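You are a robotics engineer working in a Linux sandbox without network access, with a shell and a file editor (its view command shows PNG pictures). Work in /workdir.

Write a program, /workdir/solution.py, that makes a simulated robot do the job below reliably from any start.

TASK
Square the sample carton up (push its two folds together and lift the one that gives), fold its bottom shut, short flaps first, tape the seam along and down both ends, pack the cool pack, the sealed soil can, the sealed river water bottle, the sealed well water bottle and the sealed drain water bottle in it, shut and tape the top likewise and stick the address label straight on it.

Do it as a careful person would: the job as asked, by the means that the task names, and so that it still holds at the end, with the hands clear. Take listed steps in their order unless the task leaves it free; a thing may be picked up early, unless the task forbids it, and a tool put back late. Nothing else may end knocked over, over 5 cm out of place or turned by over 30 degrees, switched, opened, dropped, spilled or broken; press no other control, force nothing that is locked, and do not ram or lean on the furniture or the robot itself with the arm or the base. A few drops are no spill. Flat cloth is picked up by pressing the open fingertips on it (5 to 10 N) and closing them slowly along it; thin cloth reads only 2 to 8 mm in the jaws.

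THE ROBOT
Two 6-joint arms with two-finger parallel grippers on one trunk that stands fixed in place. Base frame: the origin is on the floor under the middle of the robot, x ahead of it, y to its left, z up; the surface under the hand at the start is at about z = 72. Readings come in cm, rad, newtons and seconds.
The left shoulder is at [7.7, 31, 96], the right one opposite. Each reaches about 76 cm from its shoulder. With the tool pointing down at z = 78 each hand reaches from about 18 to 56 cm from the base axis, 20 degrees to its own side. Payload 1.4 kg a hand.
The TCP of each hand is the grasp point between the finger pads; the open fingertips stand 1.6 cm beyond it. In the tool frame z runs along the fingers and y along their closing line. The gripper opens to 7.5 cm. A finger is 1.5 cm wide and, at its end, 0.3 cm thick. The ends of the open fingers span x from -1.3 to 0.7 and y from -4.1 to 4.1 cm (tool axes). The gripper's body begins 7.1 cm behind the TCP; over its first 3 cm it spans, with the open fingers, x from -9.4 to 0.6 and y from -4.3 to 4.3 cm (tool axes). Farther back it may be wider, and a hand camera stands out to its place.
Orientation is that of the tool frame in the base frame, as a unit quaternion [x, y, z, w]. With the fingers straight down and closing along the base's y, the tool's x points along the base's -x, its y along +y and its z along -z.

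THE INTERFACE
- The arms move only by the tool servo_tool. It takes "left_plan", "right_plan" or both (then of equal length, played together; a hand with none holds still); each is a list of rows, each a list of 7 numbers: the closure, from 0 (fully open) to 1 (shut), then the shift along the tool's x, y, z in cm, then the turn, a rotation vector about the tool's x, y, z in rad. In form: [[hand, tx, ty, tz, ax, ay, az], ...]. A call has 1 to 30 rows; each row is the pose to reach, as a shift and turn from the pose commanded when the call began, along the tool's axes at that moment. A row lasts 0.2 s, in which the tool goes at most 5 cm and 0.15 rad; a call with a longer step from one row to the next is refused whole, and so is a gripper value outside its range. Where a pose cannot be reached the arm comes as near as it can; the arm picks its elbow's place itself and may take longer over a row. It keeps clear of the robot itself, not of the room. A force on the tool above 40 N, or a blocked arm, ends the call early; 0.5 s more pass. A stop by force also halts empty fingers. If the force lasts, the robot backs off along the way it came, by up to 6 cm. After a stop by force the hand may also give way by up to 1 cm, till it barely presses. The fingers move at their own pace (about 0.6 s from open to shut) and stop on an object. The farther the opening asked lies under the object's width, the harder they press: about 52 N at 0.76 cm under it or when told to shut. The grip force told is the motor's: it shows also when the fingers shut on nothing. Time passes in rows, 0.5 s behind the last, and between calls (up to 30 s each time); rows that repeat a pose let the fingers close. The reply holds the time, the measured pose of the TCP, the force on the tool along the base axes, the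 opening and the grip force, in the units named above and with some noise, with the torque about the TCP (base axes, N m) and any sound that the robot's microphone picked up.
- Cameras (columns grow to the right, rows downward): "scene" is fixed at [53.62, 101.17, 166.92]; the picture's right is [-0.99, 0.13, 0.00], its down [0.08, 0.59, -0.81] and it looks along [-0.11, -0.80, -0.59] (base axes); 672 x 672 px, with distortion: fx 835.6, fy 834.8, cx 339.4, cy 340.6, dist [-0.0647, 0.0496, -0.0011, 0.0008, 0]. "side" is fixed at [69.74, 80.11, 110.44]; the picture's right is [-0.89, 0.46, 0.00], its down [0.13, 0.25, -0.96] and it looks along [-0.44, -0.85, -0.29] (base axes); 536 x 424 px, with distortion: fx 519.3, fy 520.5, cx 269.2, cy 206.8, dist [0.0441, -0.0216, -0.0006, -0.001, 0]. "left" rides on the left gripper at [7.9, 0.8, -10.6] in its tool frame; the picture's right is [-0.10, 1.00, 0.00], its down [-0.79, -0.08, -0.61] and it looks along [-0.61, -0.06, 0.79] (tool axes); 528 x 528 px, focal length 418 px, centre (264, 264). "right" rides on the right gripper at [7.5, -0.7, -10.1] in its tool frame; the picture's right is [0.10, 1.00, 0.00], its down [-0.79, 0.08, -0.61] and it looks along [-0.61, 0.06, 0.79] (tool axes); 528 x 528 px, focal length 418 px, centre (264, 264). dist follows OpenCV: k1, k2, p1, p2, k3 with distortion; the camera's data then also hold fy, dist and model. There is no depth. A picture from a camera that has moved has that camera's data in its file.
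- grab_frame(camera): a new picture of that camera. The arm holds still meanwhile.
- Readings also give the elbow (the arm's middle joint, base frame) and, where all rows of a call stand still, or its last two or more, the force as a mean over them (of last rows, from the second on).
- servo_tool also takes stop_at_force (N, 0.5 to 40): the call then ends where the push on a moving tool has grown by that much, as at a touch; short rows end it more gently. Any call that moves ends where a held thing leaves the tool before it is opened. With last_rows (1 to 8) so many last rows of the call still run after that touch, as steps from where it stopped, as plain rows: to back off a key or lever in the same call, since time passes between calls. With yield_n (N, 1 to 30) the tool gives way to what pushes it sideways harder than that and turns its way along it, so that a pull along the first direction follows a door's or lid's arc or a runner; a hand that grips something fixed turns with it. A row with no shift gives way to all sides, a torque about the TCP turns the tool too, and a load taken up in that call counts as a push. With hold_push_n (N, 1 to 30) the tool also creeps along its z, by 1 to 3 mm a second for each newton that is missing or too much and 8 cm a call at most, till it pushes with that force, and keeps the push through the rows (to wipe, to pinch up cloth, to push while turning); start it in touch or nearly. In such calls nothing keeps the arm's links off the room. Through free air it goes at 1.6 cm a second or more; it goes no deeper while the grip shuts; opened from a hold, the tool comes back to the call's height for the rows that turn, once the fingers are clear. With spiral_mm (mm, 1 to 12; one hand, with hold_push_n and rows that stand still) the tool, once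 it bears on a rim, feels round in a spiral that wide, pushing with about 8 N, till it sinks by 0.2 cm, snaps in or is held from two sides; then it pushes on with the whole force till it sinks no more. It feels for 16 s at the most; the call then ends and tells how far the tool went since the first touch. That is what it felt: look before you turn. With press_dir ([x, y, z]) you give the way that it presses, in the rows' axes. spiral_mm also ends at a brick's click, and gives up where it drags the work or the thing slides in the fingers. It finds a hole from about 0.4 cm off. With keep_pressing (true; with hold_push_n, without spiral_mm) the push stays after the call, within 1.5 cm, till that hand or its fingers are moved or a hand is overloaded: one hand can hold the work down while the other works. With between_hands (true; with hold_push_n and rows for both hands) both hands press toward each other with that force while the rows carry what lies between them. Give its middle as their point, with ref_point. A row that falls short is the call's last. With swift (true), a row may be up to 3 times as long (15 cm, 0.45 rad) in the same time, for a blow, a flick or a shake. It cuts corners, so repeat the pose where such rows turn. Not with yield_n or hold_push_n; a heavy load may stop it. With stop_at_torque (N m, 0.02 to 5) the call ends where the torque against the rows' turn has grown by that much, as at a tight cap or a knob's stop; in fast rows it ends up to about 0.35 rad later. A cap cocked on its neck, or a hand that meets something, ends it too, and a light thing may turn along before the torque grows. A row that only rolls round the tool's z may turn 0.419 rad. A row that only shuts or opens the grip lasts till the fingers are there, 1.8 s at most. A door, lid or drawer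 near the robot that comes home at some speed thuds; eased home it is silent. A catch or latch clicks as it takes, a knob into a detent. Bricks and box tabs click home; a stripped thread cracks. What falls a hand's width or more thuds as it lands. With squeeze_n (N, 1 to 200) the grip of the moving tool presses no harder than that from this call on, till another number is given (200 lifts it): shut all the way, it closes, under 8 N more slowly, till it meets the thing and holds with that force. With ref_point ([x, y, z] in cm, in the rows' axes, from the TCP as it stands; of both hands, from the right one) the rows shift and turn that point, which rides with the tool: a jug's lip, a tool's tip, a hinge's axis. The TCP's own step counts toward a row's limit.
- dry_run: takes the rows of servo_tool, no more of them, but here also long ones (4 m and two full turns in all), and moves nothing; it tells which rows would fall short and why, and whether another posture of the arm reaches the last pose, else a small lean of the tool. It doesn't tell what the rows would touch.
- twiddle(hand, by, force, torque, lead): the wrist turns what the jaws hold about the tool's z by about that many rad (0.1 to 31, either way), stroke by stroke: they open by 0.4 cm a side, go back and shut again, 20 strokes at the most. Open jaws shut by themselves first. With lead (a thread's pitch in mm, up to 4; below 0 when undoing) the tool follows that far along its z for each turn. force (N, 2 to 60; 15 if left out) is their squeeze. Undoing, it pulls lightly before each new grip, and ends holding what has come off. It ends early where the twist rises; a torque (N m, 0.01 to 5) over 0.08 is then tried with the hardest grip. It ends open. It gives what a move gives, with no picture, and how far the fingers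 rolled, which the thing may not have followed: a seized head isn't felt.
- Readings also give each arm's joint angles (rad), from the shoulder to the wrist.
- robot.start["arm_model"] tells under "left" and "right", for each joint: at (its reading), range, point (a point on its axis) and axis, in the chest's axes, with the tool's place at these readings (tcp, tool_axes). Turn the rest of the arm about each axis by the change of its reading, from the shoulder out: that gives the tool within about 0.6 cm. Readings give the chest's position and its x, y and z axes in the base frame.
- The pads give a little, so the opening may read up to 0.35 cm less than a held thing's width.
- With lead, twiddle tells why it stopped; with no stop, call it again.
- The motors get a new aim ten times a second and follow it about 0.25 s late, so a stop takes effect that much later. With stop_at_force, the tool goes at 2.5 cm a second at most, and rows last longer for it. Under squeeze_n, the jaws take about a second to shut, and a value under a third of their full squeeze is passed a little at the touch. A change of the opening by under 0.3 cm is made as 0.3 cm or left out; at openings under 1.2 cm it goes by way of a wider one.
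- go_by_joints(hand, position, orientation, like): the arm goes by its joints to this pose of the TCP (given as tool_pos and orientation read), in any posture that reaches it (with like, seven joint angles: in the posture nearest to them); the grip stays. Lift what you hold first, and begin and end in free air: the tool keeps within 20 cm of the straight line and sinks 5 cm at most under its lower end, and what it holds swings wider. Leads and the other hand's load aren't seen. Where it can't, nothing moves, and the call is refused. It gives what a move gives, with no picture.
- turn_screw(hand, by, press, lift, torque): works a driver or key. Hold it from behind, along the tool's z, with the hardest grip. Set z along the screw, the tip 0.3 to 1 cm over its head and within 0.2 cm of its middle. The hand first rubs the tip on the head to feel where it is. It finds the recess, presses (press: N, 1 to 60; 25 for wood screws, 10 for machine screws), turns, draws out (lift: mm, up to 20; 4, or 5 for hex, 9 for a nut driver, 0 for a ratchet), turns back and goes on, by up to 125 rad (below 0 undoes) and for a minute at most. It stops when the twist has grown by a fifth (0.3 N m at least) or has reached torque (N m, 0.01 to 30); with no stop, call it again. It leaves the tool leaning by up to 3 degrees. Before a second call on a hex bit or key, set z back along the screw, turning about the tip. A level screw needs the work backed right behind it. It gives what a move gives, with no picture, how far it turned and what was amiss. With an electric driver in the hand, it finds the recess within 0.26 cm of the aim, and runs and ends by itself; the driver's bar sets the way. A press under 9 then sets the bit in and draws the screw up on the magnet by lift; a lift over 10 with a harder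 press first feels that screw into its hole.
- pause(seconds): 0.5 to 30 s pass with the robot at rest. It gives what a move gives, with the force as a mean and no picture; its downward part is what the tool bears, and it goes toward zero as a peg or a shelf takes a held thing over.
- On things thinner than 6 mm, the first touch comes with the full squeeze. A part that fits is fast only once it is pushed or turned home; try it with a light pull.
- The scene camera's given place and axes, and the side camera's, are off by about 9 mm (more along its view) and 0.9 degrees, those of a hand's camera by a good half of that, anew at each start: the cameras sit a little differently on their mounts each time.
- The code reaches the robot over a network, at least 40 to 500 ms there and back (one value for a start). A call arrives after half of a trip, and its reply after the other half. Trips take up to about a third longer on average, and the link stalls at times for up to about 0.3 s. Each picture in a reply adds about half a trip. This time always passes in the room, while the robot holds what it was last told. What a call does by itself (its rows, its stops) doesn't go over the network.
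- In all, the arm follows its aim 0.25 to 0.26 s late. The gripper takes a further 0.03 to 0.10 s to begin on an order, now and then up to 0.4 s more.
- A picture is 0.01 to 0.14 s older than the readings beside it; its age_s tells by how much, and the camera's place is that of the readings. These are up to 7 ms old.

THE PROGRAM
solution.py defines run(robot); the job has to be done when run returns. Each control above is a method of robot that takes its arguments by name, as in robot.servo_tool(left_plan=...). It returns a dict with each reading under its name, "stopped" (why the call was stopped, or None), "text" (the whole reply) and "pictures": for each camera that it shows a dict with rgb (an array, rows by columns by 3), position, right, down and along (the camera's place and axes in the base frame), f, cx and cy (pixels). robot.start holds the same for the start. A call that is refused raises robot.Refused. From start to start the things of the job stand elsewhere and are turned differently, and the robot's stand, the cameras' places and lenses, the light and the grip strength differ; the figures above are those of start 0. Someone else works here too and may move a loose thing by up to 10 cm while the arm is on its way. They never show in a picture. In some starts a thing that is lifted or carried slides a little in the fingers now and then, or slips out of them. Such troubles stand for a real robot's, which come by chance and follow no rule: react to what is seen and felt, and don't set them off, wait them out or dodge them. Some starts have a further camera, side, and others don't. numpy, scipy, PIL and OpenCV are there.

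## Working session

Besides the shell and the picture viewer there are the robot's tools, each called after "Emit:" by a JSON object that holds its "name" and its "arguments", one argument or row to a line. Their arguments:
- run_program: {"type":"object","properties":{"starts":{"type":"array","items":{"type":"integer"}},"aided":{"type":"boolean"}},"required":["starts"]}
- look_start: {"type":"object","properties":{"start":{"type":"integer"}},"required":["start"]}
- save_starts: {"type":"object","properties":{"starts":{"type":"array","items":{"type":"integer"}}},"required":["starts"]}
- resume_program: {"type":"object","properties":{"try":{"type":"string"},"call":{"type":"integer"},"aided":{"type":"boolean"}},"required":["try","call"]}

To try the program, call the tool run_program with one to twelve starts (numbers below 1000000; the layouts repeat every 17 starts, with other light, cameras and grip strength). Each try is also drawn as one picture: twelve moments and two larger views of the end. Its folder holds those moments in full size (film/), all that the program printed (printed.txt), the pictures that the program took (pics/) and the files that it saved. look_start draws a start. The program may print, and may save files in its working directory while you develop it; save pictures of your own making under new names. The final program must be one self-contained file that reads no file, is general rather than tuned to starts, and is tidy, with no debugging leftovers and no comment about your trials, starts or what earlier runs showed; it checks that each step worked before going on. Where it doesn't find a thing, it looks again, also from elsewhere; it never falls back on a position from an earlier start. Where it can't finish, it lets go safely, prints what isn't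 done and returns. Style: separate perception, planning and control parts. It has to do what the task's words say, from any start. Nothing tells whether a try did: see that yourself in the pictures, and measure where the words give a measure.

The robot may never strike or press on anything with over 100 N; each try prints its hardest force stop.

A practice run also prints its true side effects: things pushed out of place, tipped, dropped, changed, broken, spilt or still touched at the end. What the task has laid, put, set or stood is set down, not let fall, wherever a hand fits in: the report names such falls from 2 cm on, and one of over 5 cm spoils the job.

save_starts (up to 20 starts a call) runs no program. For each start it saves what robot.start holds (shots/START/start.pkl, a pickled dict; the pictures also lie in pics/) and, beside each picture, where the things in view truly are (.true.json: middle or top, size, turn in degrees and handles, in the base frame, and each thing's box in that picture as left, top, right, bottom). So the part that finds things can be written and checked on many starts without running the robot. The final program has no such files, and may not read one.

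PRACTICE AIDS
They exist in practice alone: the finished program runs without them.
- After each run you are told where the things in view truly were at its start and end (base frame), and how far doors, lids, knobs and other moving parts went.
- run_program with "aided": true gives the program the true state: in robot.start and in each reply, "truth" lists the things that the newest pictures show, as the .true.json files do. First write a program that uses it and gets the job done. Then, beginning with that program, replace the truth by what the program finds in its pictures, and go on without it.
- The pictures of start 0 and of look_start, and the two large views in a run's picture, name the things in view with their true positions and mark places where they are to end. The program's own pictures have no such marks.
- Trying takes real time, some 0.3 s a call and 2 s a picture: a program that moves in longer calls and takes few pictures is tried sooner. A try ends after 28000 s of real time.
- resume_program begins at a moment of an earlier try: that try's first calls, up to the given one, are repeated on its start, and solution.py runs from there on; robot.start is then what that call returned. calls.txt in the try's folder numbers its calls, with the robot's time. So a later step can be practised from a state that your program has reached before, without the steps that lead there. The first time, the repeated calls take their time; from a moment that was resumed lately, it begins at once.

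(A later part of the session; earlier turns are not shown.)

```bash
cd /workdir; grep -H "left the tool" runs/*/log.txt | grep -v "^[^ ]*Setback" | sed 's/runs\///; s/log.txt://' | cut -c1-170; ls runs | tail -40 | tr '\n' ' '
```

```text
027_start7/#71  L p40.4,8.7,95.8 d1.6,7.4,1.5 a23 F-1,2,2 g3.1 | R p41.9,-6.4,95.0 d3.5,-6.0,0.4 a20 F-2,-2,1 g3.0 stopped in row 2 (left hand): the held thing left the t
027_start7/#81  L p35.4,9.7,84.8 d-0.2,-2.4,0.3 a5 F-2,-2,1 g0.0 stopped in row 7 (left hand): the held thing left the tool; the commanded pose is now the measured one
075_start0/#64 set_item:2286 R 65,-29,85 e-17.2,35.9,1.3 a29 g0.0 STOP stopped in row 4 (right hand): the held thing left the tool; the commanded pose is now the
075_start0/sol.Stopped: stopped in row 4 (right hand): the held thing left the tool; the commanded pose is now the measured one
091_start0/#275 lay_gun:2664 R 44,-50,104 e7.1,21.5,15.1 a44 g0.0 | roller 18.0,2.5,9.9 STOP stopped in row 21 (right hand): the held thing left the tool; the commanded p
091_start0/sol.Stopped: stopped in row 21 (right hand): the held thing left the tool; the commanded pose is now the measured one
099_start0/#368 take_item:2328 L 56,16,82 e0.3,-0.0,-0.4 a1 g0.0 STOP stopped in row 6 (left hand): the held thing left the tool; the commanded pose is now the 
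099_start0/sol.Stopped: stopped in row 6 (left hand): the held thing left the tool; the commanded pose is now the measured one
100_start0/#352 take_item:2329 R 28,-26,82 e0.6,0.1,0.3 a1 g0.0 STOP stopped in row 7 (right hand): the held thing left the tool; the commanded pose is now the heard: thu
100_start0/Trying again: stopped in row 7 (right hand): the held thing left the tool; the commanded pose is now the measured one
108_start2/#194 raise_by_flap:2652 R 45,-17,96 e-2.9,-2.2,2.9 a7 g0.0 STOP stopped in row 16 (right hand): the held thing left the tool; the commanded pose is now th
109_start4/#79 take_item:2471 L 49,15,82 e0.0,-0.4,0.1 a1 g0.0 STOP stopped in row 7 (left hand): the held thing left the tool; the commanded pose is now the  head pan, t
109_start4/Trying again: stopped in row 7 (left hand): the held thing left the tool; the commanded pose is now the measured one
111_start2/EXP  stopped in row 13 (right hand): the held thing left the tool; the commanded pose is now the measured one
117_start2/#334 tape_seam:3020 R 49,-43,101 e-27.7,-16.7,-12.0 a126 g0.0 | roller 17.5,-21.3,0.8 STOP stopped in row 10 (right hand): the held thing left the tool; the co
084_start0 085_start0 086_start0 087_start0 088_start0 089_start0 090_start0 091_start0 092_start0 093_start0 094_start0 095_start0 096_start0 097_start0 098_start0 099_start0 100_start0 101_start0 102_start0 103_start0 104_start0 105_start0 106_start0 107_start0 108_start14 108_start2 108_start3 108_start7 109_start14 109_start2 109_start4 109_start7 110_start2 111_start2 112_start2 113_start2 114_start2 115_start2 116_start2 117_start2 
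```

```bash
cd /workdir; cat src/j_worker.py
```

```text
# =====================================================================================================
# The job
# =====================================================================================================

OVERVIEWS = {LEFT: [((35, 42, 124), (45, 42)), ((42, 25, 124), (58, 18)), ((36, 14, 124), (38, -2))],
             RIGHT: [((20, -60, 117), (12, -54)), ((38, -38, 124), (45, -40)), ((34, -18, 122), (32, -18))]}


class Worker:
    """The robot with its senses and its map of the table: travelling, looking and finding."""

    def __init__(self, robot):
        self.hands = Hands(robot)
        self.eyes = Eyes(self.hands)
        self.world = World()
        self.arms = self.hands.arms
        self.work = None                        # where the box is worked on
        self.scores = {}

    # ---- travelling

    def travel(self, hand, goal, gap=None, without=()):
        """Take a hand round all obstacles to a target or a posture."""
        hands, arm, exact = self.hands, self.arms[hand], isinstance(goal, Target)
        if exact:
            gap = goal.gap
            goal, leeway = arm.solve(goal.pos, goal.rot)
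            if leeway < 0:
                raise Setback('a pose is out of reach')
        now = hands.targets[hand]
        gap = now.gap if gap is None else gap
        solids, other, widest = self.world.solids(*without), hands.spheres(OTHER[hand]), max(gap, hands.gap(hand))
        route = plan_route(arm, arm.solve(now.pos, now.rot)[0], goal,
                           lambda q: room_left(arm, q, widest, solids, other=other, held=hands.loads[hand].spheres))
        hands.follow(hand, route, gap, 0.6 if hands.loads[hand].weight else 1.0)
        if exact:
            hands.settle(hand)

    def park(self, *hands):
        for hand in hands:
            if np.abs(self.hands.joints(hand) - PARKED).max() > 0.1:
                self.travel(hand, PARKED)

    def approach(self, **targets):
        """Bring hands to their targets; an arm that stands in the way is parked first."""
        for hand, target in targets.items():
            arm = self.arms[hand]
            there = arm.spheres(arm.solve(target.pos, target.rot)[0], target.gap)
            if separation(there, WIDE_RADII, *self.hands.spheres(OTHER[hand])) < (8 if hand in list(targets)[:1] else 1):
                self.park(OTHER[hand])
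            self.travel(hand, target)

    def withdraw(self, hand):
        """Open a pinch and draw the hand back from whatever it touches; a load is only lifted clear."""
        hands, arm, loaded = self.hands, self.arms[hand], self.hands.loads[hand].weight
        if not loaded:
            hands.grip(hand, min(FULL_GAP, max(hands.targets[hand].gap, hands.gap(hand) + 1.6)))
        solids = self.world.solids(*[self.world.gun] * (loaded > 1), *self.world.items * (loaded > 0))
        for back, up in ((0 if loaded else 4.5, 0), (0, 6), (0, 6), (0, 6)):
            if room_left(arm, hands.joints(hand), hands.gap(hand), solids, held=hands.loads[hand].spheres) > 2.5:
                return
            goal = hands.targets[hand].backed(back).raised(up)
            if ease(arm, goal.pos[None], goal.rot[None], goal.gap, [], other=hands.spheres(OTHER[hand]))[0] > -1:
                with suppress(Setback):
                    hands.move(1.0, **{hand: goal})

    # ---- looking

    def overview(self, hand, eye, spot):
        """The easiest posture that puts a hand's camera at `eye`, looking at a spot on the table."""
        arm, (offset, tilt) = self.arms[hand], self.eyes.mount(hand)
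        line = np.array([*spot, TABLE_Z]) - eye
        rot = aim(bearing(line), np.degrees(np.arcsin(-unit(line)[2])), np.arange(0, 360, 10)) @ spin(0, -0.1) @ tilt.T
        pos = eye - rot @ offset
        q = arm.solve(pos, rot)[0]
        return q[(np.minimum(ease(arm, pos, rot, FULL_GAP, []), 4) - 0.3 * np.abs(q[:, 5])).argmax()]

    def look_at(self, hand, points, distances=(25, 38), without=(), unlike=()):
        """A picture from a viewpoint that shows as many of the points as may be, away from earlier ones."""
        arm, points = self.arms[hand], np.atleast_2d(points)
        q, seen, eyes = sample_views(arm, self.eyes.mount(hand), points.mean(0, keepdims=True), distances,
                                     self.world.solids(), self.hands.spheres(OTHER[hand]), 1500)
        if not len(q):
            return None
        x, y, _ = np.moveaxis(image_points(arm, self.eyes.mount(hand), q, points), -1, 0)
        seen = (np.abs(x) < 0.6) & (y > -0.6) & (y < np.where(np.abs(x) < 0.2, 0.3, -0.1))
        seen &= in_sight(eyes, points, self.world.solids(*without))
        score = (4 * seen.mean(1) + unit(eyes - points.mean(0))[:, 2]
                 - norm((q - self.hands.joints(hand)) * JOINT_SWEEP) / 80)
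        for picture in unlike:
            score -= np.maximum(0, 1 - norm(eyes - picture.pos) / 20)
        self.travel(hand, q[score.argmax()], FULL_GAP)
        return self.eyes.take(hand)

    # ---- the first survey

    def survey(self):
        """Calibrate arms and cameras, and map the table."""
        world, pictures = self.world, []
        for views in zip(OVERVIEWS[LEFT], OVERVIEWS[RIGHT]):
            for hand, view in zip(HANDS, views):
                self.hands.follow(hand, [self.hands.joints(hand), self.overview(hand, *view)], FULL_GAP)
                pictures.append(self.eyes.take(hand))
        pictures.append(self.eyes.take('scene'))
        singles = [Survey([picture], (40, 0), 65) for picture in pictures]
        for bottle in world.bottles:
            bottle.place = consensus(bottle, singles)
        world.carton.place = Survey(pictures, (35, -5), 65).search(world.carton, np.arange(-195, -14, 6))[0]
        landmarks = [thing for thing in (world.carton, *world.bottles) if thing.place is not None]
        sightings = self.sight_all(landmarks, pictures)
        calibrate(self.eyes, pictures, sightings)
        self.map_table(pictures)
        spots = np.vstack([world.carton.place.world(cuboid(FLAT_ENDS, (-FLAT_SIDE, FLAT_SIDE), (2,)))]
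                          + [bottle.place.at(0, 0, 8.5) for bottle in world.bottles if bottle.place is not None])
        for hand in HANDS:
            self.park(OTHER[hand])
            for posture in calibration_views(self.arms[hand], self.eyes.mount(hand), spots, world.solids(),
                                             self.hands.spheres(OTHER[hand]), 6):
                self.travel(hand, posture)
                pictures.append(self.eyes.take(hand))
                sightings += self.sight_all(landmarks, pictures[-1:])
        self.park(RIGHT)
        pictures.append(self.eyes.take('scene'))
        self.residual = calibrate(self.eyes, pictures, sightings + self.sight_all(landmarks, pictures[-1:]))
        for hand in HANDS:
            self.hands.adopt(hand)
        for hand in (RIGHT, LEFT, None):
            doubtful = self.map_table(pictures)
            if not doubtful:
                return
            for thing in doubtful if hand else ():
                picture = self.look_at(hand, self.outline_points(thing), (30, 45), (thing,), pictures)
                pictures += [picture] if picture else []
                self.park(hand)
        raise Setback(f'the {doubtful[0].name} is not to be seen')

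    @staticmethod
    def sight_all(things, pictures):
        sightings = [(thing, picture, sight(thing, picture)) for thing in things for picture in pictures]
        return [sighting for sighting in sightings if sighting[2] is not None]

    def map_table(self, pictures):
        """Find the table and all things on it. Returns those that don't show clearly."""
        world, survey = self.world, Survey(pictures, (35, -5), 90)
        world.table = find_table(survey)
        facing = world.table.place.yaw - 90
        cells = np.dstack([survey.points, np.full(survey.points.shape[:2], TABLE_Z)])
        allowed = world.table.inset(cells) > 0
        turns = {world.leaflet: facing + np.arange(-12, 13, 4), world.carton: facing + np.arange(-90, 90, 5)}
        doubtful = []
        for thing in [world.leaflet, world.carton, world.feeder, world.gun, *world.bottles, *world.items[:2]]:
            place, score = survey.search(thing, turns.get(thing), allowed)
            thing.place, quality = measure(thing, place, pictures)
            self.scores[thing.name] = score, quality
            doubtful += [thing] * (not is_clear(score, quality))
            for solid in thing.solids():
                allowed &= solid.distance(cells) > 0
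        return doubtful

    # ---- finding things again

    def search_near(self, thing, pictures, reach=15, turns=36):
        """Where the pictures show a thing that may have been shifted a little, and how clearly."""
        survey = Survey(pictures, thing.place.origin, reach + thing.radius)
        cells = np.dstack([survey.points, np.full(survey.points.shape[:2], TABLE_Z)])
        allowed = norm(cells - thing.place.origin) < reach
        allowed &= clearance(cells[..., None, :] + Z / 2, 0.0, self.world.solids(thing, *self.world.items)) > 0
        return survey.search(thing, thing.place.yaw + np.arange(-turns, turns + 1, 4) if thing.period else None, allowed)

    def outline_points(self, thing):
        corners = np.vstack([solid.centre + (CORNERS * solid.half) @ solid.rot.T for solid in thing.solids()])
        return corners[corners[:, 2] > TABLE_Z + 0.5] + Z

    def views_of(self, thing, distances, hands=HANDS):
        """More and more pictures of a thing: yields all that were taken so far."""
        pictures = [self.eyes.take('scene')]
        for hand in sorted(hands, key=lambda hand: norm(self.arms[hand].base - thing.place.origin)) * 2:
            picture = self.look_at(hand, self.outline_points(thing), distances, (thing,), pictures)
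            if picture:
                pictures.append(picture)
                yield pictures

    def find(self, thing, hands=HANDS, turns=36):
        """Measure a thing anew, from more viewpoints as long as it doesn't show clearly."""
        for pictures in self.views_of(thing, (20 + thing.radius / 2, 32 + thing.radius / 2), hands):
            place, score = self.search_near(thing, pictures, turns=turns)
            place, quality = measure(thing, place, pictures)
            self.scores[thing.name] = score, quality
            if is_clear(score, quality):
                thing.place = place
                return
        raise Setback(f'the {thing.name} is not to be seen')

    def check_things(self):
        """A glance from the scene camera, to follow whatever has been moved."""
        world, pictures = self.world, [self.eyes.take('scene')]
        for thing in world.loose():
            points = thing.place.world(thing.pattern[0][0])
            shown = in_sight(pictures[0].pos[None], points, world.solids(thing))[0] & (pictures[0].classes_at(points) != HIDDEN)
            if shown.mean() > 0.8 and self.search_near(thing, pictures, 2, 4)[1] < 0.3:
                place, score = self.search_near(thing, pictures)
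                print('MOVED', thing.name, score, place.numbers - thing.place.numbers)
                if score > 0.5:
                    thing.place = place
                self.find(thing)

    def confirm(self, thing, *hands):
        """From where the hands wait: make sure that a thing is still in its place, and measure it once more."""
        pictures = [self.eyes.take(name) for name in ('scene', *hands)]
        (_, anywhere), (_, here) = self.search_near(thing, pictures, 12, 20), self.search_near(thing, pictures, 2, 4)
        self.scores[thing.name] = anywhere, here
        if anywhere > max(here + 0.15, 0.3):
            raise Setback(f'the {thing.name} is not where it was')
        return measure(thing, thing.place, pictures, 0.7)[0]

    def find_box(self, shear=6, flaps=10, hands=HANDS, or_else=()):
        """Measure the opened carton anew; its shear and its flaps may have changed by about so much."""
        world = self.world
        for pictures in self.views_of(world.carton, (36, 50), hands):
            box, quality = locate_box([world.carton, *or_else], pictures, [3, 3, 8, shear] + [flaps] * 4)
            self.scores['box'] = quality, len(pictures)
            if quality > 0.55:
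                world.carton = box
                return box
        raise Setback('the carton is not to be seen as expected')

    def find_carton(self, before):
        """Find the carton after a setback: it may be as it was before the step, as it was to be, or in between."""
        world = self.world
        guesses = [Box(state.place, 4, lying=True) if state is world.flat else state for state in (world.carton, before)]
        world.carton, *others = guesses + [box.at(shear=40) for box in guesses if box.shear < 10]
        box = self.find_box(15 if world.carton.on_flaps else 2, 3 if world.carton.lying else 15, or_else=others)
        if box.lying and box.shear < 9:
            world.carton, world.flat.place = world.flat, box.place
            self.find(world.flat)

    def confirm_box(self, *hands, flaps=0):
        """From where the hands wait: make sure that the carton is still in its place."""
        box = self.world.carton
        seen, _ = locate_box([box], [self.eyes.take(name) for name in ('scene', *hands)], [3, 3, 6, 0] + [flaps] * 4)
        self.scores['box'] = seen.numbers - box.numbers
        if seen.place.distance(box.place) > 1.8 or abs(seen.place.yaw - box.place.yaw) > 7:
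            raise Setback('the carton is not where it was')
        return seen
```

```bash
cd /workdir; for r in 110 111 112 113; do echo "--- $r"; grep -n "resume\|take_gun\|left the\|EXP\|tape_seam" runs/${r}_start2/log.txt | head -8 | cut -c1-220; done; echo; grep -n "take_gun" -A4 runs/109_start2/log.txt | cut -c1-200 | head -30; sed -n '/^333/,/^335/p' runs/117_start2/calls.txt | cut -c1-300
```

```text
--- 110
1:resume (np.float64(0.03500000000000217), '/workdir/runs/109_start2/state/305.pkl', 305)
19:#330 take_gun:2923 R 7,-58,86 e0.2,0.3,-0.6 a1 g2.2 | roller 24.0,-38.1,-3.1 
20:#331 tape_seam:2984 R 49,-43,101 e0.2,0.2,-1.0 a2 g2.2 | roller 16.4,-9.6,-8.1 
21:#332 tape_seam:2984 R 53,-31,104 e0.2,0.1,-0.9 a2 g2.2 | roller 16.8,0.6,-6.2 
22:#333 tape_seam:2984 R 53,-31,104 e0.3,-0.1,0.3 a2 g2.2 | roller 17.6,0.7,-5.0 
29:#340 tape_seam:2988 L 42,-12,94 e-0.6,-0.2,-0.0 a1 g0.0 
30:#341 tape_seam:2988 L 42,-12,92 e-0.5,-0.2,-0.0 a1 g0.0 
31:#342 tape_seam:2989 L 42,-12,90 e-0.7,-0.3,0.5 a2 g0.0 F0,0,-3 
--- 111
1:resume (np.float64(0.02692582403567376), '/workdir/runs/109_start2/state/305.pkl', 305)
19:#330 take_gun:2923 R 7,-58,86 e0.1,0.3,-0.5 a1 g2.2 | roller 22.5,-39.1,-3.1 
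21:EXP  stopped in row 13 (right hand): the held thing left the tool; the commanded pose is now the measured one
25:EXP  the roller has left the seam
29:EXP  the roller has left the seam
33:EXP  the roller has left the seam
--- 112
1:resume (np.float64(0.02692582403567376), '/workdir/runs/109_start2/state/305.pkl', 305)
--- 113
1:resume (np.float64(0.02692582403567376), '/workdir/runs/109_start2/state/305.pkl', 305)

340:#332 take_gun:2923 R 7,-57,86 e-0.1,0.3,-0.5 a1 g2.2 | roller 25.2,-37.5,-3.0 
341-#333 tape_seam:2984 R 43,-51,104 e-0.0,0.1,-1.6 a2 g2.2 | roller 17.1,-14.1,-3.9 
342-#334 tape_seam:2984 R 52,-32,104 e0.0,0.1,-0.6 a2 g2.2 | roller 16.7,0.5,-5.9 
343-#335 tape_seam:2984 R 52,-32,104 e0.3,-0.2,-0.0 a1 g2.2 | roller 17.7,0.4,-5.2 
344-#336 roll:2938 R 50,-28,104 e0.2,0.1,0.1 a1 g2.2 F-4,5,0 | roller 13.0,0.6,-5.2 
--
395:#395 take_gun:2923 R 8,-57,86 e-0.0,0.3,-0.5 a1 g2.2 | roller 28.1,-37.8,-3.0 
396-#396 tape_seam:2984 R 46,-46,100 e0.2,0.1,-1.1 a2 g2.2 | roller 16.9,-12.4,-8.2 
397-#397 tape_seam:2984 R 53,-29,104 e0.1,0.1,-0.8 a2 g2.2 | roller 16.9,0.6,-6.1 
398-#398 tape_seam:2984 R 53,-29,104 e0.3,-0.1,-0.0 a2 g2.2 | roller 17.6,0.7,-5.3 
399-#399 roll:2938 R 51,-26,104 e0.2,0.3,0.2 a1 g2.2 F-3,5,0 | roller 13.0,0.7,-5.0  heard: rip
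--
455:#463 take_gun:2923 R 9,-57,86 e-0.2,0.1,-0.5 a1 g2.2 | roller 27.6,-40.8,-2.9 
456-#464 tape_seam:2984 R 48,-42,98 e0.1,0.3,-1.6 a2 g2.2 | roller 15.7,-13.3,-10.3 
457-#465 tape_seam:2984 R 54,-26,104 e0.2,0.0,-1.0 a2 g2.2 | roller 16.8,0.5,-6.2 
458-#466 tape_seam:2984 R 54,-26,104 e0.3,-0.1,0.4 a2 g2.2 | roller 17.7,0.7,-4.9 
459-#467 roll:2938 R 52,-23,104 e0.2,0.2,0.6 a2 g2.2 F-4,5,0 | roller 13.2,0.8,-4.6 
333 694.1 s servo_tool
334 697.4 s servo_tool
335 697.5 s grab_frame
```

View /workdir/runs/117_start2/film.png

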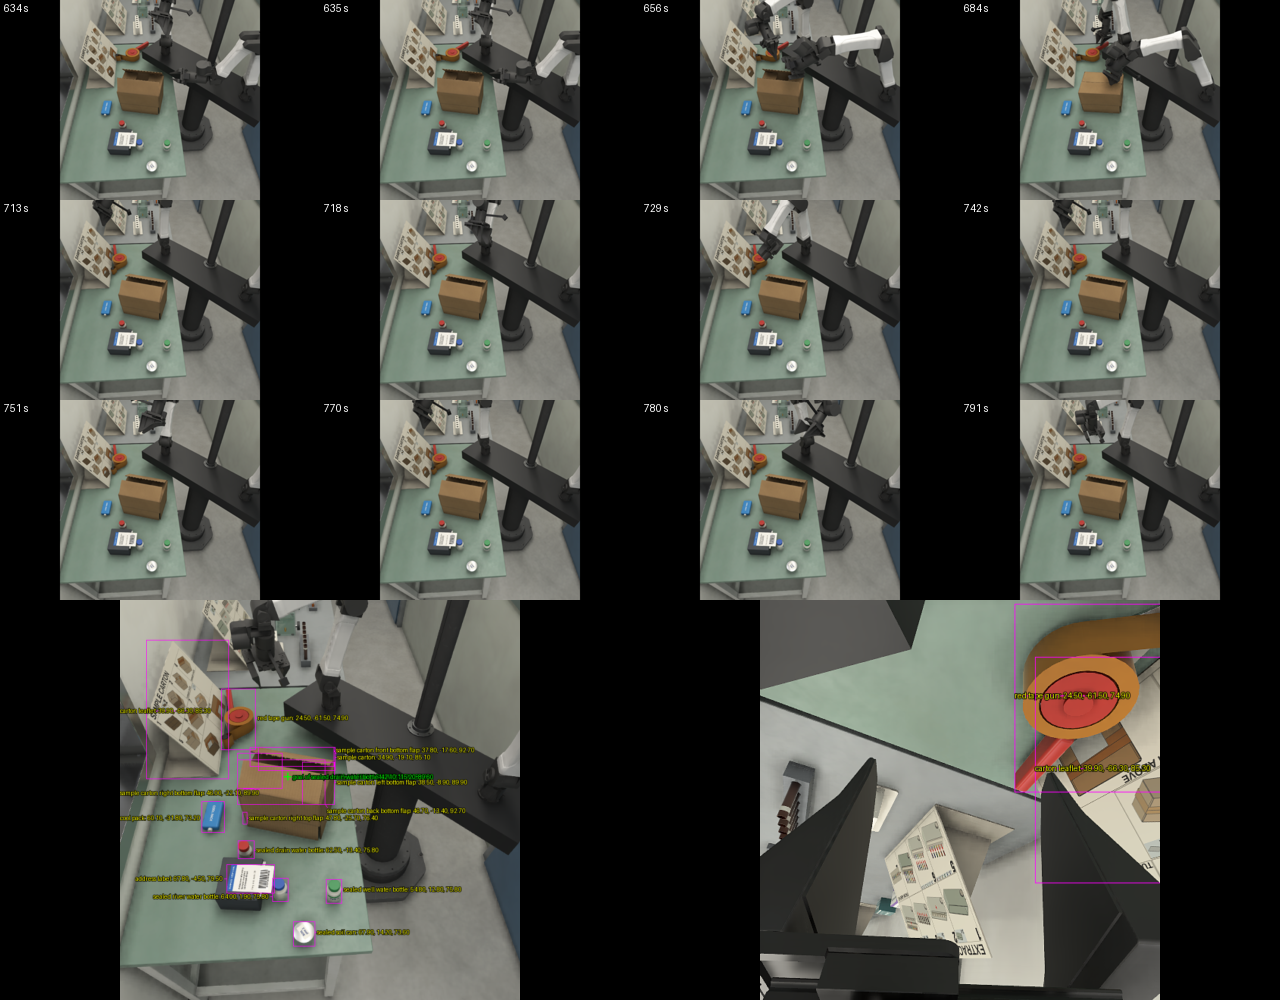

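```bash
cd /workdir; grep "^#334" runs/117_start2/log.txt | cut -c190-; ls runs/117_start2 runs/117_start2/film; cat tmp/st.py; cat src/f_motions.py | sed -n '/^GUN_GRIP/,$p' | head -90
```

```text
runs/117_start2:
calls.txt
film
film.png
free.pkl
log.txt
pics
printed.txt
sol_copy.py
solution.py
state
todo_copy.py

runs/117_start2/film:
00_634s.png
01_635s.png
02_656s.png
03_684s.png
04_713s.png
05_718s.png
06_729s.png
07_742s.png
08_751s.png
09_770s.png
10_780s.png
11_791s.png
import sys,pickle,glob,time; sys.path.insert(0,'/workdir/dev')
import sol
from sol import *
from plan import why
np.set_printoptions(precision=1,suppress=True,linewidth=220)
def load(run,n=None):
    d=sorted(glob.glob(f'/workdir/runs/{run}*'))[-1]
    n=n or max(int(p.split('/')[-1][:-4]) for p in glob.glob(d+'/state/*.pkl'))
    s,T,L=pickle.load(open(f'{d}/state/{n}.pkl','rb')); j=Job.__new__(Job); j.__dict__.update(s); return j,T
import json
def picture(j,path,posture=None):
    d=json.load(open(path[:-4]+'.json')); d['rgb']=cv2.imread(path)[...,::-1]; name=path[:-4].split('_')[-1]
    class R:
        Refused=Exception
        def grab_frame(s,camera): return {'pictures':{camera:d},'text':''}
    j.hands.robot=R(); return j.eyes.take(name)
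GUN_GRIP = Target([-5.2, -1.7, -0.6], aim(0, 75, 180), 4.4)         # in the gun's frame
HANDLE_WIDTH, BLADE_WAY = 2.2, 137
# Holds for sliding the gun on the table: by the handle, or by the roller with the blade between the fingers.
GUN_HOLDS = [Target(GUN_GRIP.pos, aim(head, dip, roll), HANDLE_WIDTH + 2.2)
             for dip in (90, 75, 60) for head in (0, 180) for roll in (0, 180)] + [
    Target.tip(ROLLER + 1.7 * heading(BLADE_WAY) - 0.2 * Z, aim(BLADE_WAY, dip, 180), 2 * ROLLER_RADIUS + 2.2)
    for dip in (110, 100, 90, 80, 70)]
TAPE_DOWN = 4.7
START_LEAN, EDGE_LEAN, END_LEAN, CUT_LEAN = 10, 78, 54, 34
END_U = HALF_LENGTH + BOARD / 2
ROLLER_U = END_U + ROLLER_RADIUS
HANDOVER_U = 3.5                         # from here on the tape holds the flaps


def in_hand(grip, points):
    return (points - grip.pos) @ grip.rot


HELD_ROLLER = in_hand(GUN_GRIP, ROLLER)
HELD_GUN = Load(4.0, in_hand(GUN_GRIP, 2.5 * X), np.c_[in_hand(GUN_GRIP, GUN_SPHERES[:, :3]), GUN_SPHERES[:, 3]])


def on_gun(place, hold):
    return Target(place.world(hold.pos + GUN_MID * Z), place.rot @ hold.rot, hold.gap)


def roller_at(box, u, height, force=ZERO, lean=None):
    """The hand when the roller's middle is here, over the seam; the handle leans the way it goes."""
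    if lean is None:
        lean = np.interp(u, (-9, HANDOVER_U), (np.interp(height, (-TAPE_DOWN, -1), (END_LEAN, EDGE_LEAN)), START_LEAN))
    axes = box.place.rot @ np.array([sin(lean) * X - cos(lean) * Z, cos(lean) * X + sin(lean) * Z, -Y]).T
    target = Target.tip(box.place.at(u, 0, box.top + height), axes @ GUN_GRIP.rot, 0, HELD_ROLLER)
    return target.pushing(box.place.rot @ force, at=HELD_ROLLER)


def tape_seam(box):
    return [roller_at(box, *stop) for stop in (
        (ROLLER_U + 3, -TAPE_DOWN), (ROLLER_U, 4), (HANDOVER_U, 1), (-2, 1), (-7, 1), (-ROLLER_U, 1),
        (-ROLLER_U, -2), (-ROLLER_U, -TAPE_DOWN), (-ROLLER_U - 1, -TAPE_DOWN, ZERO, CUT_LEAN))]


def taping_spheres(arm, box):
    """The right arm and the gun on their way beyond the handover."""
    way = tape_seam(box)[2:]
    pos, rot = np.array([target.pos for target in way]), np.array([target.rot for target in way])
    gun = pos[:, None] + HELD_GUN.spheres[:, :3] @ np.swapaxes(rot, -1, -2)
    centres = np.concatenate([arm.spheres(arm.solve(pos, rot)[0], HANDLE_WIDTH), gun], 1)
    return centres.reshape(-1, 3), np.tile(np.r_[WIDE_RADII, HELD_GUN.spheres[:, 3]], len(way))


def pin_down(box, u, head, dip, roll):
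    return [Target.tip(box.place.at(u, 5.8, box.top + height), box.place.aim(head, dip, roll), 0) for height in (4, 0)]


TAPE_SEAM = Motion(RIGHT, tape_seam)
PIN_DOWN = Motion(LEFT, pin_down, (-4.5, -6, -7.5), (-50, -35, -20), (35, 26), (-40, 0, -80))

# Turning over. The box is taken between a fingertip on each end wall, beside its centre of mass, and swings onto
# its far wall. From there it is raised by a flap.

SWING = (-4.0, 11.85), (0.0, 17.7), (1.2, 12.35)                    # the fingertips' way, as (v, height)


def after_swing(place):
    return Box(place.moved(v=SWING[-1][0] + 1.3), 90, lying=True, on_flaps=False)


def pivot(place, hand, v, height, head, dip, roll):
    sign = OUTWARD[hand]
    rot = place.aim(END[hand] + 180 - sign * head, dip, sign * roll)
    return Target.tip(place.at(sign * (END_U + 0.3), v, height), rot, 0)


def turn_over(hand):
    return lambda box, *style: [pivot(box.place, hand, *stop, *style).shifted(OUTWARD[hand] * off * box.place.u)
                                for stop, off in zip(SWING, (3, 0, 0))]


def swing_of(box):
    """The space that the box takes while it is turned over."""
    return [Solid.on(box.place, (-END_U, END_U), (-15, 14), (0, 30))]


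TURN_OVER = {hand: Motion(hand, turn_over(hand), (0, 20, 35, 50, 65), (22, 30, 45, 55), (0, 30, 60, 90, -60))
             for hand in HANDS}

# Labelling. The left hand holds the label's free end between an upper and a lower finger.

LABEL_FREE = 9.8                         # how far the label reaches beyond the fingertips
LABEL_V = 3.5                            # its place beside the seam
```

```bash
cd /workdir; cat src/b_things.py
```

```text
# =====================================================================================================
# Models of the things
# =====================================================================================================

# Classes of pixels. HIDDEN is whatever the robot covers or the picture doesn't hold.
PLAIN, TABLE, CARD, RED, GREEN, BLUE, AZURE, DARK, PALE, HIDDEN = range(10)
SEEN, DULL = frozenset(range(HIDDEN)), frozenset((PLAIN, DARK))
CORNERS = grid(*[(-1, 1)] * 3)


def cuboid(us, vs, heights):
    return grid(us, vs, heights)


def drum(u, v, radius, heights):
    rim = radius * heading(np.arange(0, 360, 22.5)) + [u, v, 0]
    return np.vstack([rim + height * Z for height in heights])


def patch(us, vs, height, step=2.0):
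    return grid(*(np.linspace(*span, 1 + math.ceil(np.ptp(span) / step)) for span in (us, vs)), [height])


def ring(u, v, radii, height):
    return np.vstack([radius * heading(np.arange(0, 360, 45) + 22.5 * i) + [u, v, height]
                      for i, radius in enumerate(radii)])


def border(us, vs, height, step=3.0):
    return np.vstack([patch(us, (v, v), height, step) for v in vs] + [patch((u, u), vs, height, step) for u in us])


class Thing:
    """A rigid thing on the table.

    pattern: groups of (points, the classes seen there), by which it is searched for.
    outlines: (convex pieces, their classes, the classes beside them), by which it is measured.
    blocks: (u range, v range, heights, rounding) that it fills.
    period: the turn that brings it onto itself; 0 if it is round.
    """

    def __init__(self, name, pattern, outlines, blocks, period):
        self.name, self.pattern, self.outlines, self.blocks, self.period = name, pattern, outlines, blocks, period
        self.radius = max(math.hypot(np.abs(us).max(), np.abs(vs).max()) + extra for us, vs, _, extra in blocks)
        self.place = None

    def solids(self, place=None):
        return [Solid.on(place or self.place, *block) for block in self.blocks]


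class Item(Thing):
    """A thing to pack; the fingertips take it `grip_height` over its foot, where it is `width` wide."""

    def __init__(self, name, pattern, outlines, block, period, width, grip_height, weight):
        super().__init__(name, pattern, outlines, [block], period)
        self.width, self.grip_height, self.weight = width, grip_height, weight
        self.height, self.reach = block[2][1], max(0, block[0][1] - width / 2)


def make_bottle(name, colour):
    pattern = [(ring(0, 0, (0.5, 1.0), 7.2), {colour}), (ring(0, 0, (2.9, 3.4), 7.2), SEEN - {colour})]
    outlines = [([drum(0, 0, 1.53, (6.15, 7.6))], {colour}, SEEN - {colour, DARK})]
    return Item(name, pattern, outlines, ((0, 0), (0, 0), (0, 7.6), 1.95), 0, 3.0, 6.1, 0.8)


def make_can():
    pattern = [(ring(0, 0, (0.8, 1.5, 2.1), 3.2), {PALE}), (ring(0, 0, (4.0, 4.6), 3.2), {TABLE})]
    outlines = [([drum(0, 0, 2.7, (3.2,))], {PALE}, SEEN - {PALE})]
    return Item('soil can', pattern, outlines, ((0, 0), (0, 0), (0, 3.2), 2.7), 0, 5.4, 1.0, 1.0)


def make_cool_pack():
    pattern = [(patch((-4, 4), (-1.9, 1.9), 2.4, 1.3), {AZURE}),
               (border((-6.2, 6.2), (-3.9, 3.9), 2.0), SEEN - {AZURE})]
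    outlines = [([cuboid((-4.7, 4.7), (-2.3, 2.3), (0, 2.4)), cuboid((-4.9, 4.9), (-2.6, 2.6), (0.5, 1.9))],
                 {AZURE}, {TABLE})]
    return Item('cool pack', pattern, outlines, ((-5.8, 5.8), (-2.6, 2.6), (0, 2.4), 0), 180, 5.2, 0.8, 1.3)


class Table:
    """The table top. A wall stands behind it, and other furniture may stand at its sides."""

    def __init__(self, place, half):
        self.place, self.half = place, half

    def inset(self, points):
        """How far points lie within the top's edges."""
        return (self.half - np.abs(self.place.local(points)[..., :2])).min(-1)

    def surroundings(self):
        depth, width = self.half
        return [Solid.on(self.place, (depth + 3, depth + 60), (-200, 200), (-70, 150))] + [
            Solid.on(self.place, (8 - depth, depth + 3), (side * (width + 9), side * (width + 90)), (-70, 14))
            for side in (-1, 1)]


class Leaflet(Thing):
    """The instruction card; it faces along -v and leans back."""

    WIDTH, FOOT, HEIGHT, LEAN = 21.0, 9.65, 26.5, 30

    def __init__(self):
        def face(us, height):
            v = height * sin(self.LEAN) / cos(self.LEAN) - self.FOOT
            return patch(us, (v, v), height, 4.0)

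        across = -self.WIDTH, self.WIDTH
        pattern = [(face((-19, 19), height), {PALE, CARD, PLAIN}) for height in (2.0, 10.0, 20.0)] + [
            (patch((-19, 19), (-11.5, -11.5), 0.0, 4.0), {TABLE}),
            (np.vstack([patch((u, u), (-10, 2), 0.0, 3.0) for u in (-23, 23)]), {TABLE})]
        pieces = [np.vstack([face(across, height)[[0, -1]] for height in (0, self.HEIGHT)]),
                  cuboid(across, (-self.FOOT, self.FOOT), (0.2,))]
        super().__init__('leaflet', pattern, [(pieces, {PALE, PLAIN}, {TABLE})],
                         [(across, (-self.FOOT, self.FOOT), (0, 0.4), 0), (across, (2, 7), (0, 19), 0)], 360)

    def solids(self, place=None):
        place, slope = place or self.place, self.HEIGHT / cos(self.LEAN) / 2
        rot = place.rot @ spin(0, math.radians(-self.LEAN))
        face = Solid(place.at(0, -self.FOOT) + rot @ [0, 0.3, slope], [self.WIDTH, 0.3, slope], rot)
        return super().solids(place) + [face]


LABEL_HEIGHT, LABEL_LENGTH = 7.5, 11.4


def make_feeder():
    """The feeder, placed by its label: the label's free end points along -v."""
    pattern = [(patch((-3, 3), (-5, 3), LABEL_HEIGHT), {PALE}),
               (patch((-3, 3), (4.7, 4.7), LABEL_HEIGHT), {BLUE, AZURE}),
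               (np.vstack([patch((u, u), (0, 7), LABEL_HEIGHT) for u in (-4.9, 4.9)]), DULL),
               (patch((-3, 3), (7.2, 7.2), LABEL_HEIGHT), DULL)]
    outlines = [([cuboid((-3.8, 3.8), (-5.7, 5.7), (LABEL_HEIGHT,))], {PALE, BLUE, AZURE}, DULL | {TABLE})]
    return Thing('address label', pattern, outlines, [((-6, 6), (-3.3, 8.5), (0, 7.5), 0)], 360)


GUN_MID = 2.9                                                       # height of the lying gun's middle plane
ROLLER, ROLL = np.array([14.15, -5.05, 0.0]), np.array([3.3, 0.9, 0.0])
ROLLER_RADIUS = 1.2
GUN_SPHERES = np.array(
    [[u, -1.7, 0, 1.9] for u in (-14, -11, -8, -5)]
    + [[*(ROLL + 3.2 * heading(angle) + side * Z), 2.3] for angle in range(0, 360, 45) for side in (-1, 1)]
    + [[u, v, side, 1.5] for u, v in (ROLLER[:2], (12.8, -3.2), (10.5, -3)) for side in (-1.6, 1.6)])


def make_gun():
    """The tape gun on its side; u runs from the handle to the head."""
    pattern = [(ring(*ROLL[:2], (1.5, 3.0), 5.3), {RED}), (ring(*ROLL[:2], (4.5, 4.7), 5.3), {CARD}),
               (patch((-14, -4.5), (-1.7, -1.7), 4.2, 1.0), {RED}), (ring(*ROLLER[:2], (0.5,), 5.0), DULL),
               (np.vstack([ring(*ROLLER[:2], (2.6,), 4.0)[[0, 6, 7]], ring(*ROLL[:2], (7.0,), 4.0)[1:4]]), {TABLE})]
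    outlines = [([drum(*ROLL[:2], 3.75, (5.3,))], {RED}, {CARD}),
                ([cuboid((-15.2, -3.5), (-2.7, -0.7), (1.5, 4.3))], {RED}, {TABLE}),
                ([drum(*ROLL[:2], 5.35, (0.5, 5.3))], {CARD}, {TABLE}),
                ([drum(*ROLLER[:2], ROLLER_RADIUS, (0.4, 5.4))], DULL, {TABLE, PALE})]
    blocks = [((-15.4, -2), (-2.8, -0.6), (0, 4.5), 0), ((3.3, 3.3), (0.9, 0.9), (0, 5.8), 5.35),
              ((8, 15.4), (-6.3, -1.5), (0, 5.6), 0)]
    return Thing('tape gun', pattern, outlines, blocks, 360)


HALF_LENGTH, HALF_WIDTH, BOARD = 11.7, 8.18, 0.36                   # of the walls' middle planes
FLAP, LONG_HINGE, SHORT_HINGE = 8.05, 5.07, 4.7                     # hinges: from the walls' middle
FLAT_ENDS, FLAT_SIDE = (-11.55, 27.6), LONG_HINGE + FLAP


def make_flat_carton():
    """The flat carton, placed by its lower long wall: folds at u = FLAT_ENDS, bottom flaps along -v."""
    inner = (FLAT_ENDS[0] + 1.5, FLAT_ENDS[1] - 1.5), (1.5 - FLAT_SIDE, FLAT_SIDE - 1.5)
    outer = (FLAT_ENDS[0] - 1.5, FLAT_ENDS[1] + 1.5), (-1.5 - FLAT_SIDE, FLAT_SIDE + 1.5)
    pattern = [(border(*inner, 1.0, 4.0), {CARD}), (border(*outer, 0.5, 4.0), SEEN - {CARD})]
    pieces = [cuboid(FLAT_ENDS, (-LONG_HINGE, LONG_HINGE), (0, 0.7)),
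              cuboid((-11.3, 11.3), (-FLAT_SIDE, FLAT_SIDE), (0, 0.36)),
              cuboid((4.7, 27.3), (-FLAT_SIDE, FLAT_SIDE), (0.9, 1.25)),
              cuboid((-11.3, 27.3), (-12.75, 12.75), (0.4, 0.8))]
    blocks = [(FLAT_ENDS, (-FLAT_SIDE, FLAT_SIDE), (0, 1.3), 0)]
    return Thing('carton', pattern, [(pieces, {CARD}, {TABLE, PLAIN, PALE})], blocks, 360)


RIGHT_END, FAR_SIDE, LEFT_END, NEAR_SIDE = SIDES = (0, 90, 180, 270)        # the walls, by the way they face


def panel(middle, along, normal, rise, low, high):
    """A sheet of board that reaches `along` to both sides and from low to high in the direction `rise`."""
    return Solid(middle + (low + high) / 2 * rise, [norm(along), BOARD / 2, (high - low) / 2],
                 np.array([unit(along), normal, rise]).T)


class Box:
    """The opened carton. It lies on a long wall, stands on its lower flaps or stands on its shut bottom."""

    name = 'carton'

    def __init__(self, place, shear, lying=False, on_flaps=True):
        self.place, self.shear, self.lying, self.on_flaps = place, shear, lying, on_flaps
        self.angles = dict.fromkeys(SIDES, 0.0)                     # of the upper flaps; 90 is shut

    @property
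    def middle(self):
        """The height of the walls' middle."""
        return FLAT_SIDE if self.on_flaps else LONG_HINGE + BOARD / 2

    @property
    def top(self):
        """The height of the upper face when it is shut."""
        return self.middle + LONG_HINGE + BOARD / 2

    @property
    def numbers(self):
        return np.array([*self.place.numbers, self.shear, *self.angles.values()])

    def like(self, numbers):
        box = Box(Place(*numbers[:3]), numbers[3], self.lying, self.on_flaps)
        box.angles = dict(zip(SIDES, numbers[4:]))
        return box

    def at(self, place=None, shear=None, angles=None):
        return self.like([*(place or self.place).numbers, shear or self.shear, *(angles or self.angles.values())])

    def upright(self):
        return Box(self.place, self.shear, on_flaps=False)

    def panels(self):
        """The walls, with the lower flaps, and the upper flaps."""
        a, b, panels = HALF_LENGTH * X, HALF_WIDTH * heading(self.shear), []
        for side, middle, along in zip(SIDES, (a, b, -a, -b), (b, -a, -b, a)):
            hinge, out, angle = LONG_HINGE if side % 180 else SHORT_HINGE, np.cross(unit(along), Z), self.angles[side]
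            panels += [panel(middle, along, out, Z, -hinge - (FLAP if self.on_flaps else BOARD / 2), hinge),
                       panel(middle + hinge * Z, along - 0.35 * unit(along), cos(angle) * out + sin(angle) * Z,
                             cos(angle) * Z - sin(angle) * out, 0, FLAP)]
        if not self.on_flaps:
            panels.append(panel(-LONG_HINGE * Z, a, Z, Y, -HALF_WIDTH, HALF_WIDTH))
        rot = self.place.rot @ spin(0, math.pi / 2 * self.lying)
        centre = self.place.origin + (rot @ b + BOARD / 2 * Z if self.lying else self.middle * Z)
        return [Solid(centre + rot @ solid.centre, solid.half, rot @ solid.rot) for solid in panels]

    def pieces(self):
        return [solid.centre + (CORNERS * solid.half) @ solid.rot.T for solid in self.panels()]

    def solids(self):
        corners = self.place.local(np.vstack(self.pieces()))
        return [Solid.on(self.place, *np.c_[corners.min(0), corners.max(0)])]

    def on_flap(self, side, angle, radius, along=0.0, proud=0.0):
        """A point on an upper flap at this angle, and the way that folds the flap further."""
        out = heading(self.place.yaw + side)
        half, hinge = (HALF_WIDTH, LONG_HINGE) if side % 180 else (HALF_LENGTH, SHORT_HINGE)
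        push = -cos(angle) * out - sin(angle) * Z
        return (self.place.at(0, 0, self.middle + hinge) + half * out + along * np.cross(Z, out)
                + radius * (cos(angle) * Z - sin(angle) * out) - proud * push), push
```

```bash
cd /workdir; cat src/k_items.py; cat src/e_planning.py | head -75
```

```text
class Packer(Worker):
    """Moving the items about."""

    def take_item(self, carry):
        """Pick an item up. Returns False if it no longer stands where the carry was planned for."""
        hands, item, hand = self.hands, carry.item, carry.hand
        self.park(OTHER[hand])
        self.travel(hand, carry.pick().raised(HOVER[0]).backed(HOVER[1]))
        place = sight(item, self.eyes.take(hand)) or self.confirm(item, hand)
        moved, item.place = place.distance(item.place), place
        if moved > 2:
            return False
        grip = carry.pick()
        hands.descend(hand, grip.raised(HOVER[0] / 2).backed(HOVER[1] / 2), grip)
        hands.grip(hand, 0)
        if abs(hands.gap(hand) - item.width) > 0.7:
            raise Setback(f'the {item.name} is not in the fingers')
        hands.loads[hand] = item_load(item, grip)
        hands.move(1.5, **{hand: grip.raised(9).opened(0)})
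        return True

    def set_item(self, carry, in_box):
        hands, item, hand, end = self.hands, carry.item, carry.hand, carry.setting().opened(0)
        inward = (self.world.carton.place.origin - carry.foot) * [0.14, 0.14, 0]
        way = [end.raised(19).shifted(inward), end.raised(10).shifted(inward), end.raised(5)] if in_box else [end.raised(9)]
        self.travel(hand, way[0], without=(item,))
        hands.move(**{hand: way + [end.raised(1.2)]})
        hands.settle(hand)
        if hands.gap(hand) < item.width - 0.8:
            raise Setback(f'the {item.name} has slipped out')
        hands.move(CREEP, **{hand: end.raised(0 if in_box else -0.4)})
        hands.loads[hand] = Load()
        item.place = Place(*carry.foot[:2], carry.set_head)
        item.place.origin[2] = carry.foot[2]
        gap = item.width + (1.2 if in_box else GRIP_SLACK)
        hands.move(**{hand: end})
        hands.grip(hand, gap)
        away = way[::-1] if in_box else [end.raised(HOVER[0]).backed(HOVER[1])]
        hands.move(2.5, **{hand: [target.opened(gap) for target in away]})

    def regain(self, carry):
        """After a setback: put the item back if it is still held, and find it again."""
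        hands, item, hand = self.hands, carry.item, carry.hand
        if hands.loads[hand].weight and hands.gap(hand) > item.width - 0.8:
            self.withdraw(hand)
            self.travel(hand, carry.pick().opened(0).raised(9), without=(item,))
            hands.move(**{hand: carry.pick().opened(0).raised(1.2)})
            hands.move(CREEP, **{hand: carry.pick().opened(0)})
        if hands.loads[hand].weight:
            hands.loads[hand] = Load()
            item.place = Place(*hands.pose(hand).pos[:2], item.place.yaw)
        hands.grip(hand, item.width + GRIP_SLACK)
        hands.move(**{hand: hands.targets[hand].raised(max(0, TABLE_Z + 12 - hands.targets[hand].pos[2]))})
        self.find(item, turns=90)

    def bring(self, item, goal_for, zone=NO_SPHERES, pinned=()):
        """Bring an item to a goal, by way of another spot if need be; items in the way are moved first."""
        world = self.world
        for _ in range(8):
            goal = goal_for(item)
            carry = plan_bringing(world, self.arms, item, goal, pinned)
            if carry is None:
                break
            blockers = carry.blockers(world, self.arms)
            if blockers and len(pinned) < 2:
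                self.put_aside(blockers[0], np.vstack([zone, carry.sweep(self.arms)]), (*pinned, item))
                continue
            try:
                if self.take_item(carry):
                    self.set_item(carry, goal.in_box and carry.final)
                    if carry.final:
                        return
            except Setback as setback:
                print(f'Trying again: {setback}')
                self.regain(carry)
        raise Setback(f'no way to move the {item.name}')

    def put_aside(self, item, zone, pinned=()):
        box = Box(self.work, 90).upright().solids()
        self.bring(item, lambda _: table_goal(self.world, self.arms, item, zone, item.place.origin, box), zone, pinned)

    def clear(self, zone):
        """Move all items out of the spheres that the work needs."""
        for _ in range(8):
            for item in in_the_way(self.world, zone)[:1]:
                self.put_aside(item, zone)

    def pack(self):
        world = self.world
        while world.items:
            item = world.items[0]
            self.bring(item, lambda _: box_goal(world, self.arms, item))
            world.packed.append(world.items.pop(0))
        self.park(*HANDS)
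        self.find_box(1, 6)

# =====================================================================================================
# Planning
# =====================================================================================================

PARKED = np.array([-0.6, 0.0, 1.35, 1.1, 1.57, 0.0])
RANDOM = np.random.default_rng(1)
PAST_TIP = np.flatnonzero(FROM_TIP > 2.4)                           # spheres that must never touch the work
TAPER = np.clip(FROM_TIP / 10, 0.3, 1)[PAST_TIP]                    # near the tips less room will do
JOINT_SWEEP = np.array([45, 45, 38, 24, 18, 10.0])                  # cm that the hand goes for one rad


class World:
    """Everything on the table, as last seen."""

    def __init__(self):
        self.table = self.gun_home = None
        self.label_waiting = True
        self.leaflet, self.feeder, self.gun, self.flat = Leaflet(), make_feeder(), make_gun(), make_flat_carton()
        self.carton = self.flat                 # a Box, once it is open
        self.bottles = [make_bottle(f'{water} water bottle', colour)
                        for water, colour in (('river', BLUE), ('well', GREEN), ('drain', RED))]
        self.items, self.packed = [make_cool_pack(), make_can()] + self.bottles, []

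    def things(self):
        return [self.leaflet, self.feeder, self.gun, self.carton] + self.items

    def loose(self):
        """The things that somebody might move, and that are still needed."""
        return [self.gun] + [self.feeder] * self.label_waiting + self.items

    def fixtures(self):
        """The obstacles that have to stay where they are."""
        return self.solids(self.carton, *self.items)

    def solids(self, *without):
        """All obstacles but these things. Until the leaflet is found, all space at its height is one."""
        if self.leaflet.place is None:
            return [Solid([60, 0, TABLE_Z], [200, 200, Leaflet.HEIGHT + 1])]
        return self.table.surroundings() + [solid for thing in self.things() if thing.place is not None
                                            and thing not in without for solid in thing.solids()]


def room_left(arm, q, gap, solids, other=None, held=(), work=()):
    """How much room (cm) an arm has in these postures; only the fingertips may touch the table.

    `other` holds the other arm's spheres, `held` those of a load in the tool frame; `work` is a bar to the arm alone.
    """
    spheres = arm.spheres(q, gap)
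    room = [trunk_clearance(spheres) - 1.5, clearance(spheres, RADII, solids),
            clearance(spheres[..., len(HAND):, :], RADII[len(HAND):], work) + 2,
            ((spheres[..., PAST_TIP, 2] - RADII[PAST_TIP] - TABLE_Z) / TAPER).min(-1)]
    if other is not None:
        room.append(separation(spheres, WIDE_RADII, *other))
    if len(held):
        pos, rot = arm.pose(q)
        load = pos[..., None, :] + held[:, :3] @ np.swapaxes(rot, -1, -2)
        links = slice(len(HAND) + 4, None)
        room += [clearance(load, held[:, 3], [*solids, *TRUNK, *SHOULDERS]),
                 (load[..., 2] - held[:, 3] - TABLE_Z).min(-1),
                 separation(load, held[:, 3], spheres[..., links, :], RADII[links])]
        if other is not None:
            room.append(separation(load, held[:, 3], *other))
    return np.min(room, 0)


def room_at_work(pos, rot, gap, work):
    """How much room a hand has at solids that only its fingertips may touch."""
    own = PAST_TIP < len(HAND)
    spheres, radii = hand_spheres(pos, rot, gap)[..., PAST_TIP[own], :], RADII[PAST_TIP[own]]
    return np.min([((solid.distance(spheres) - radii) / TAPER[own]).min(-1) for solid in work], 0)


def ease(arm, pos, rot, gap, solids, **conditions):
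    """Like room_left, for poses of the tool; nearness to the joints' limits counts as lack of room."""
    q, leeway = arm.solve(pos, rot)
```

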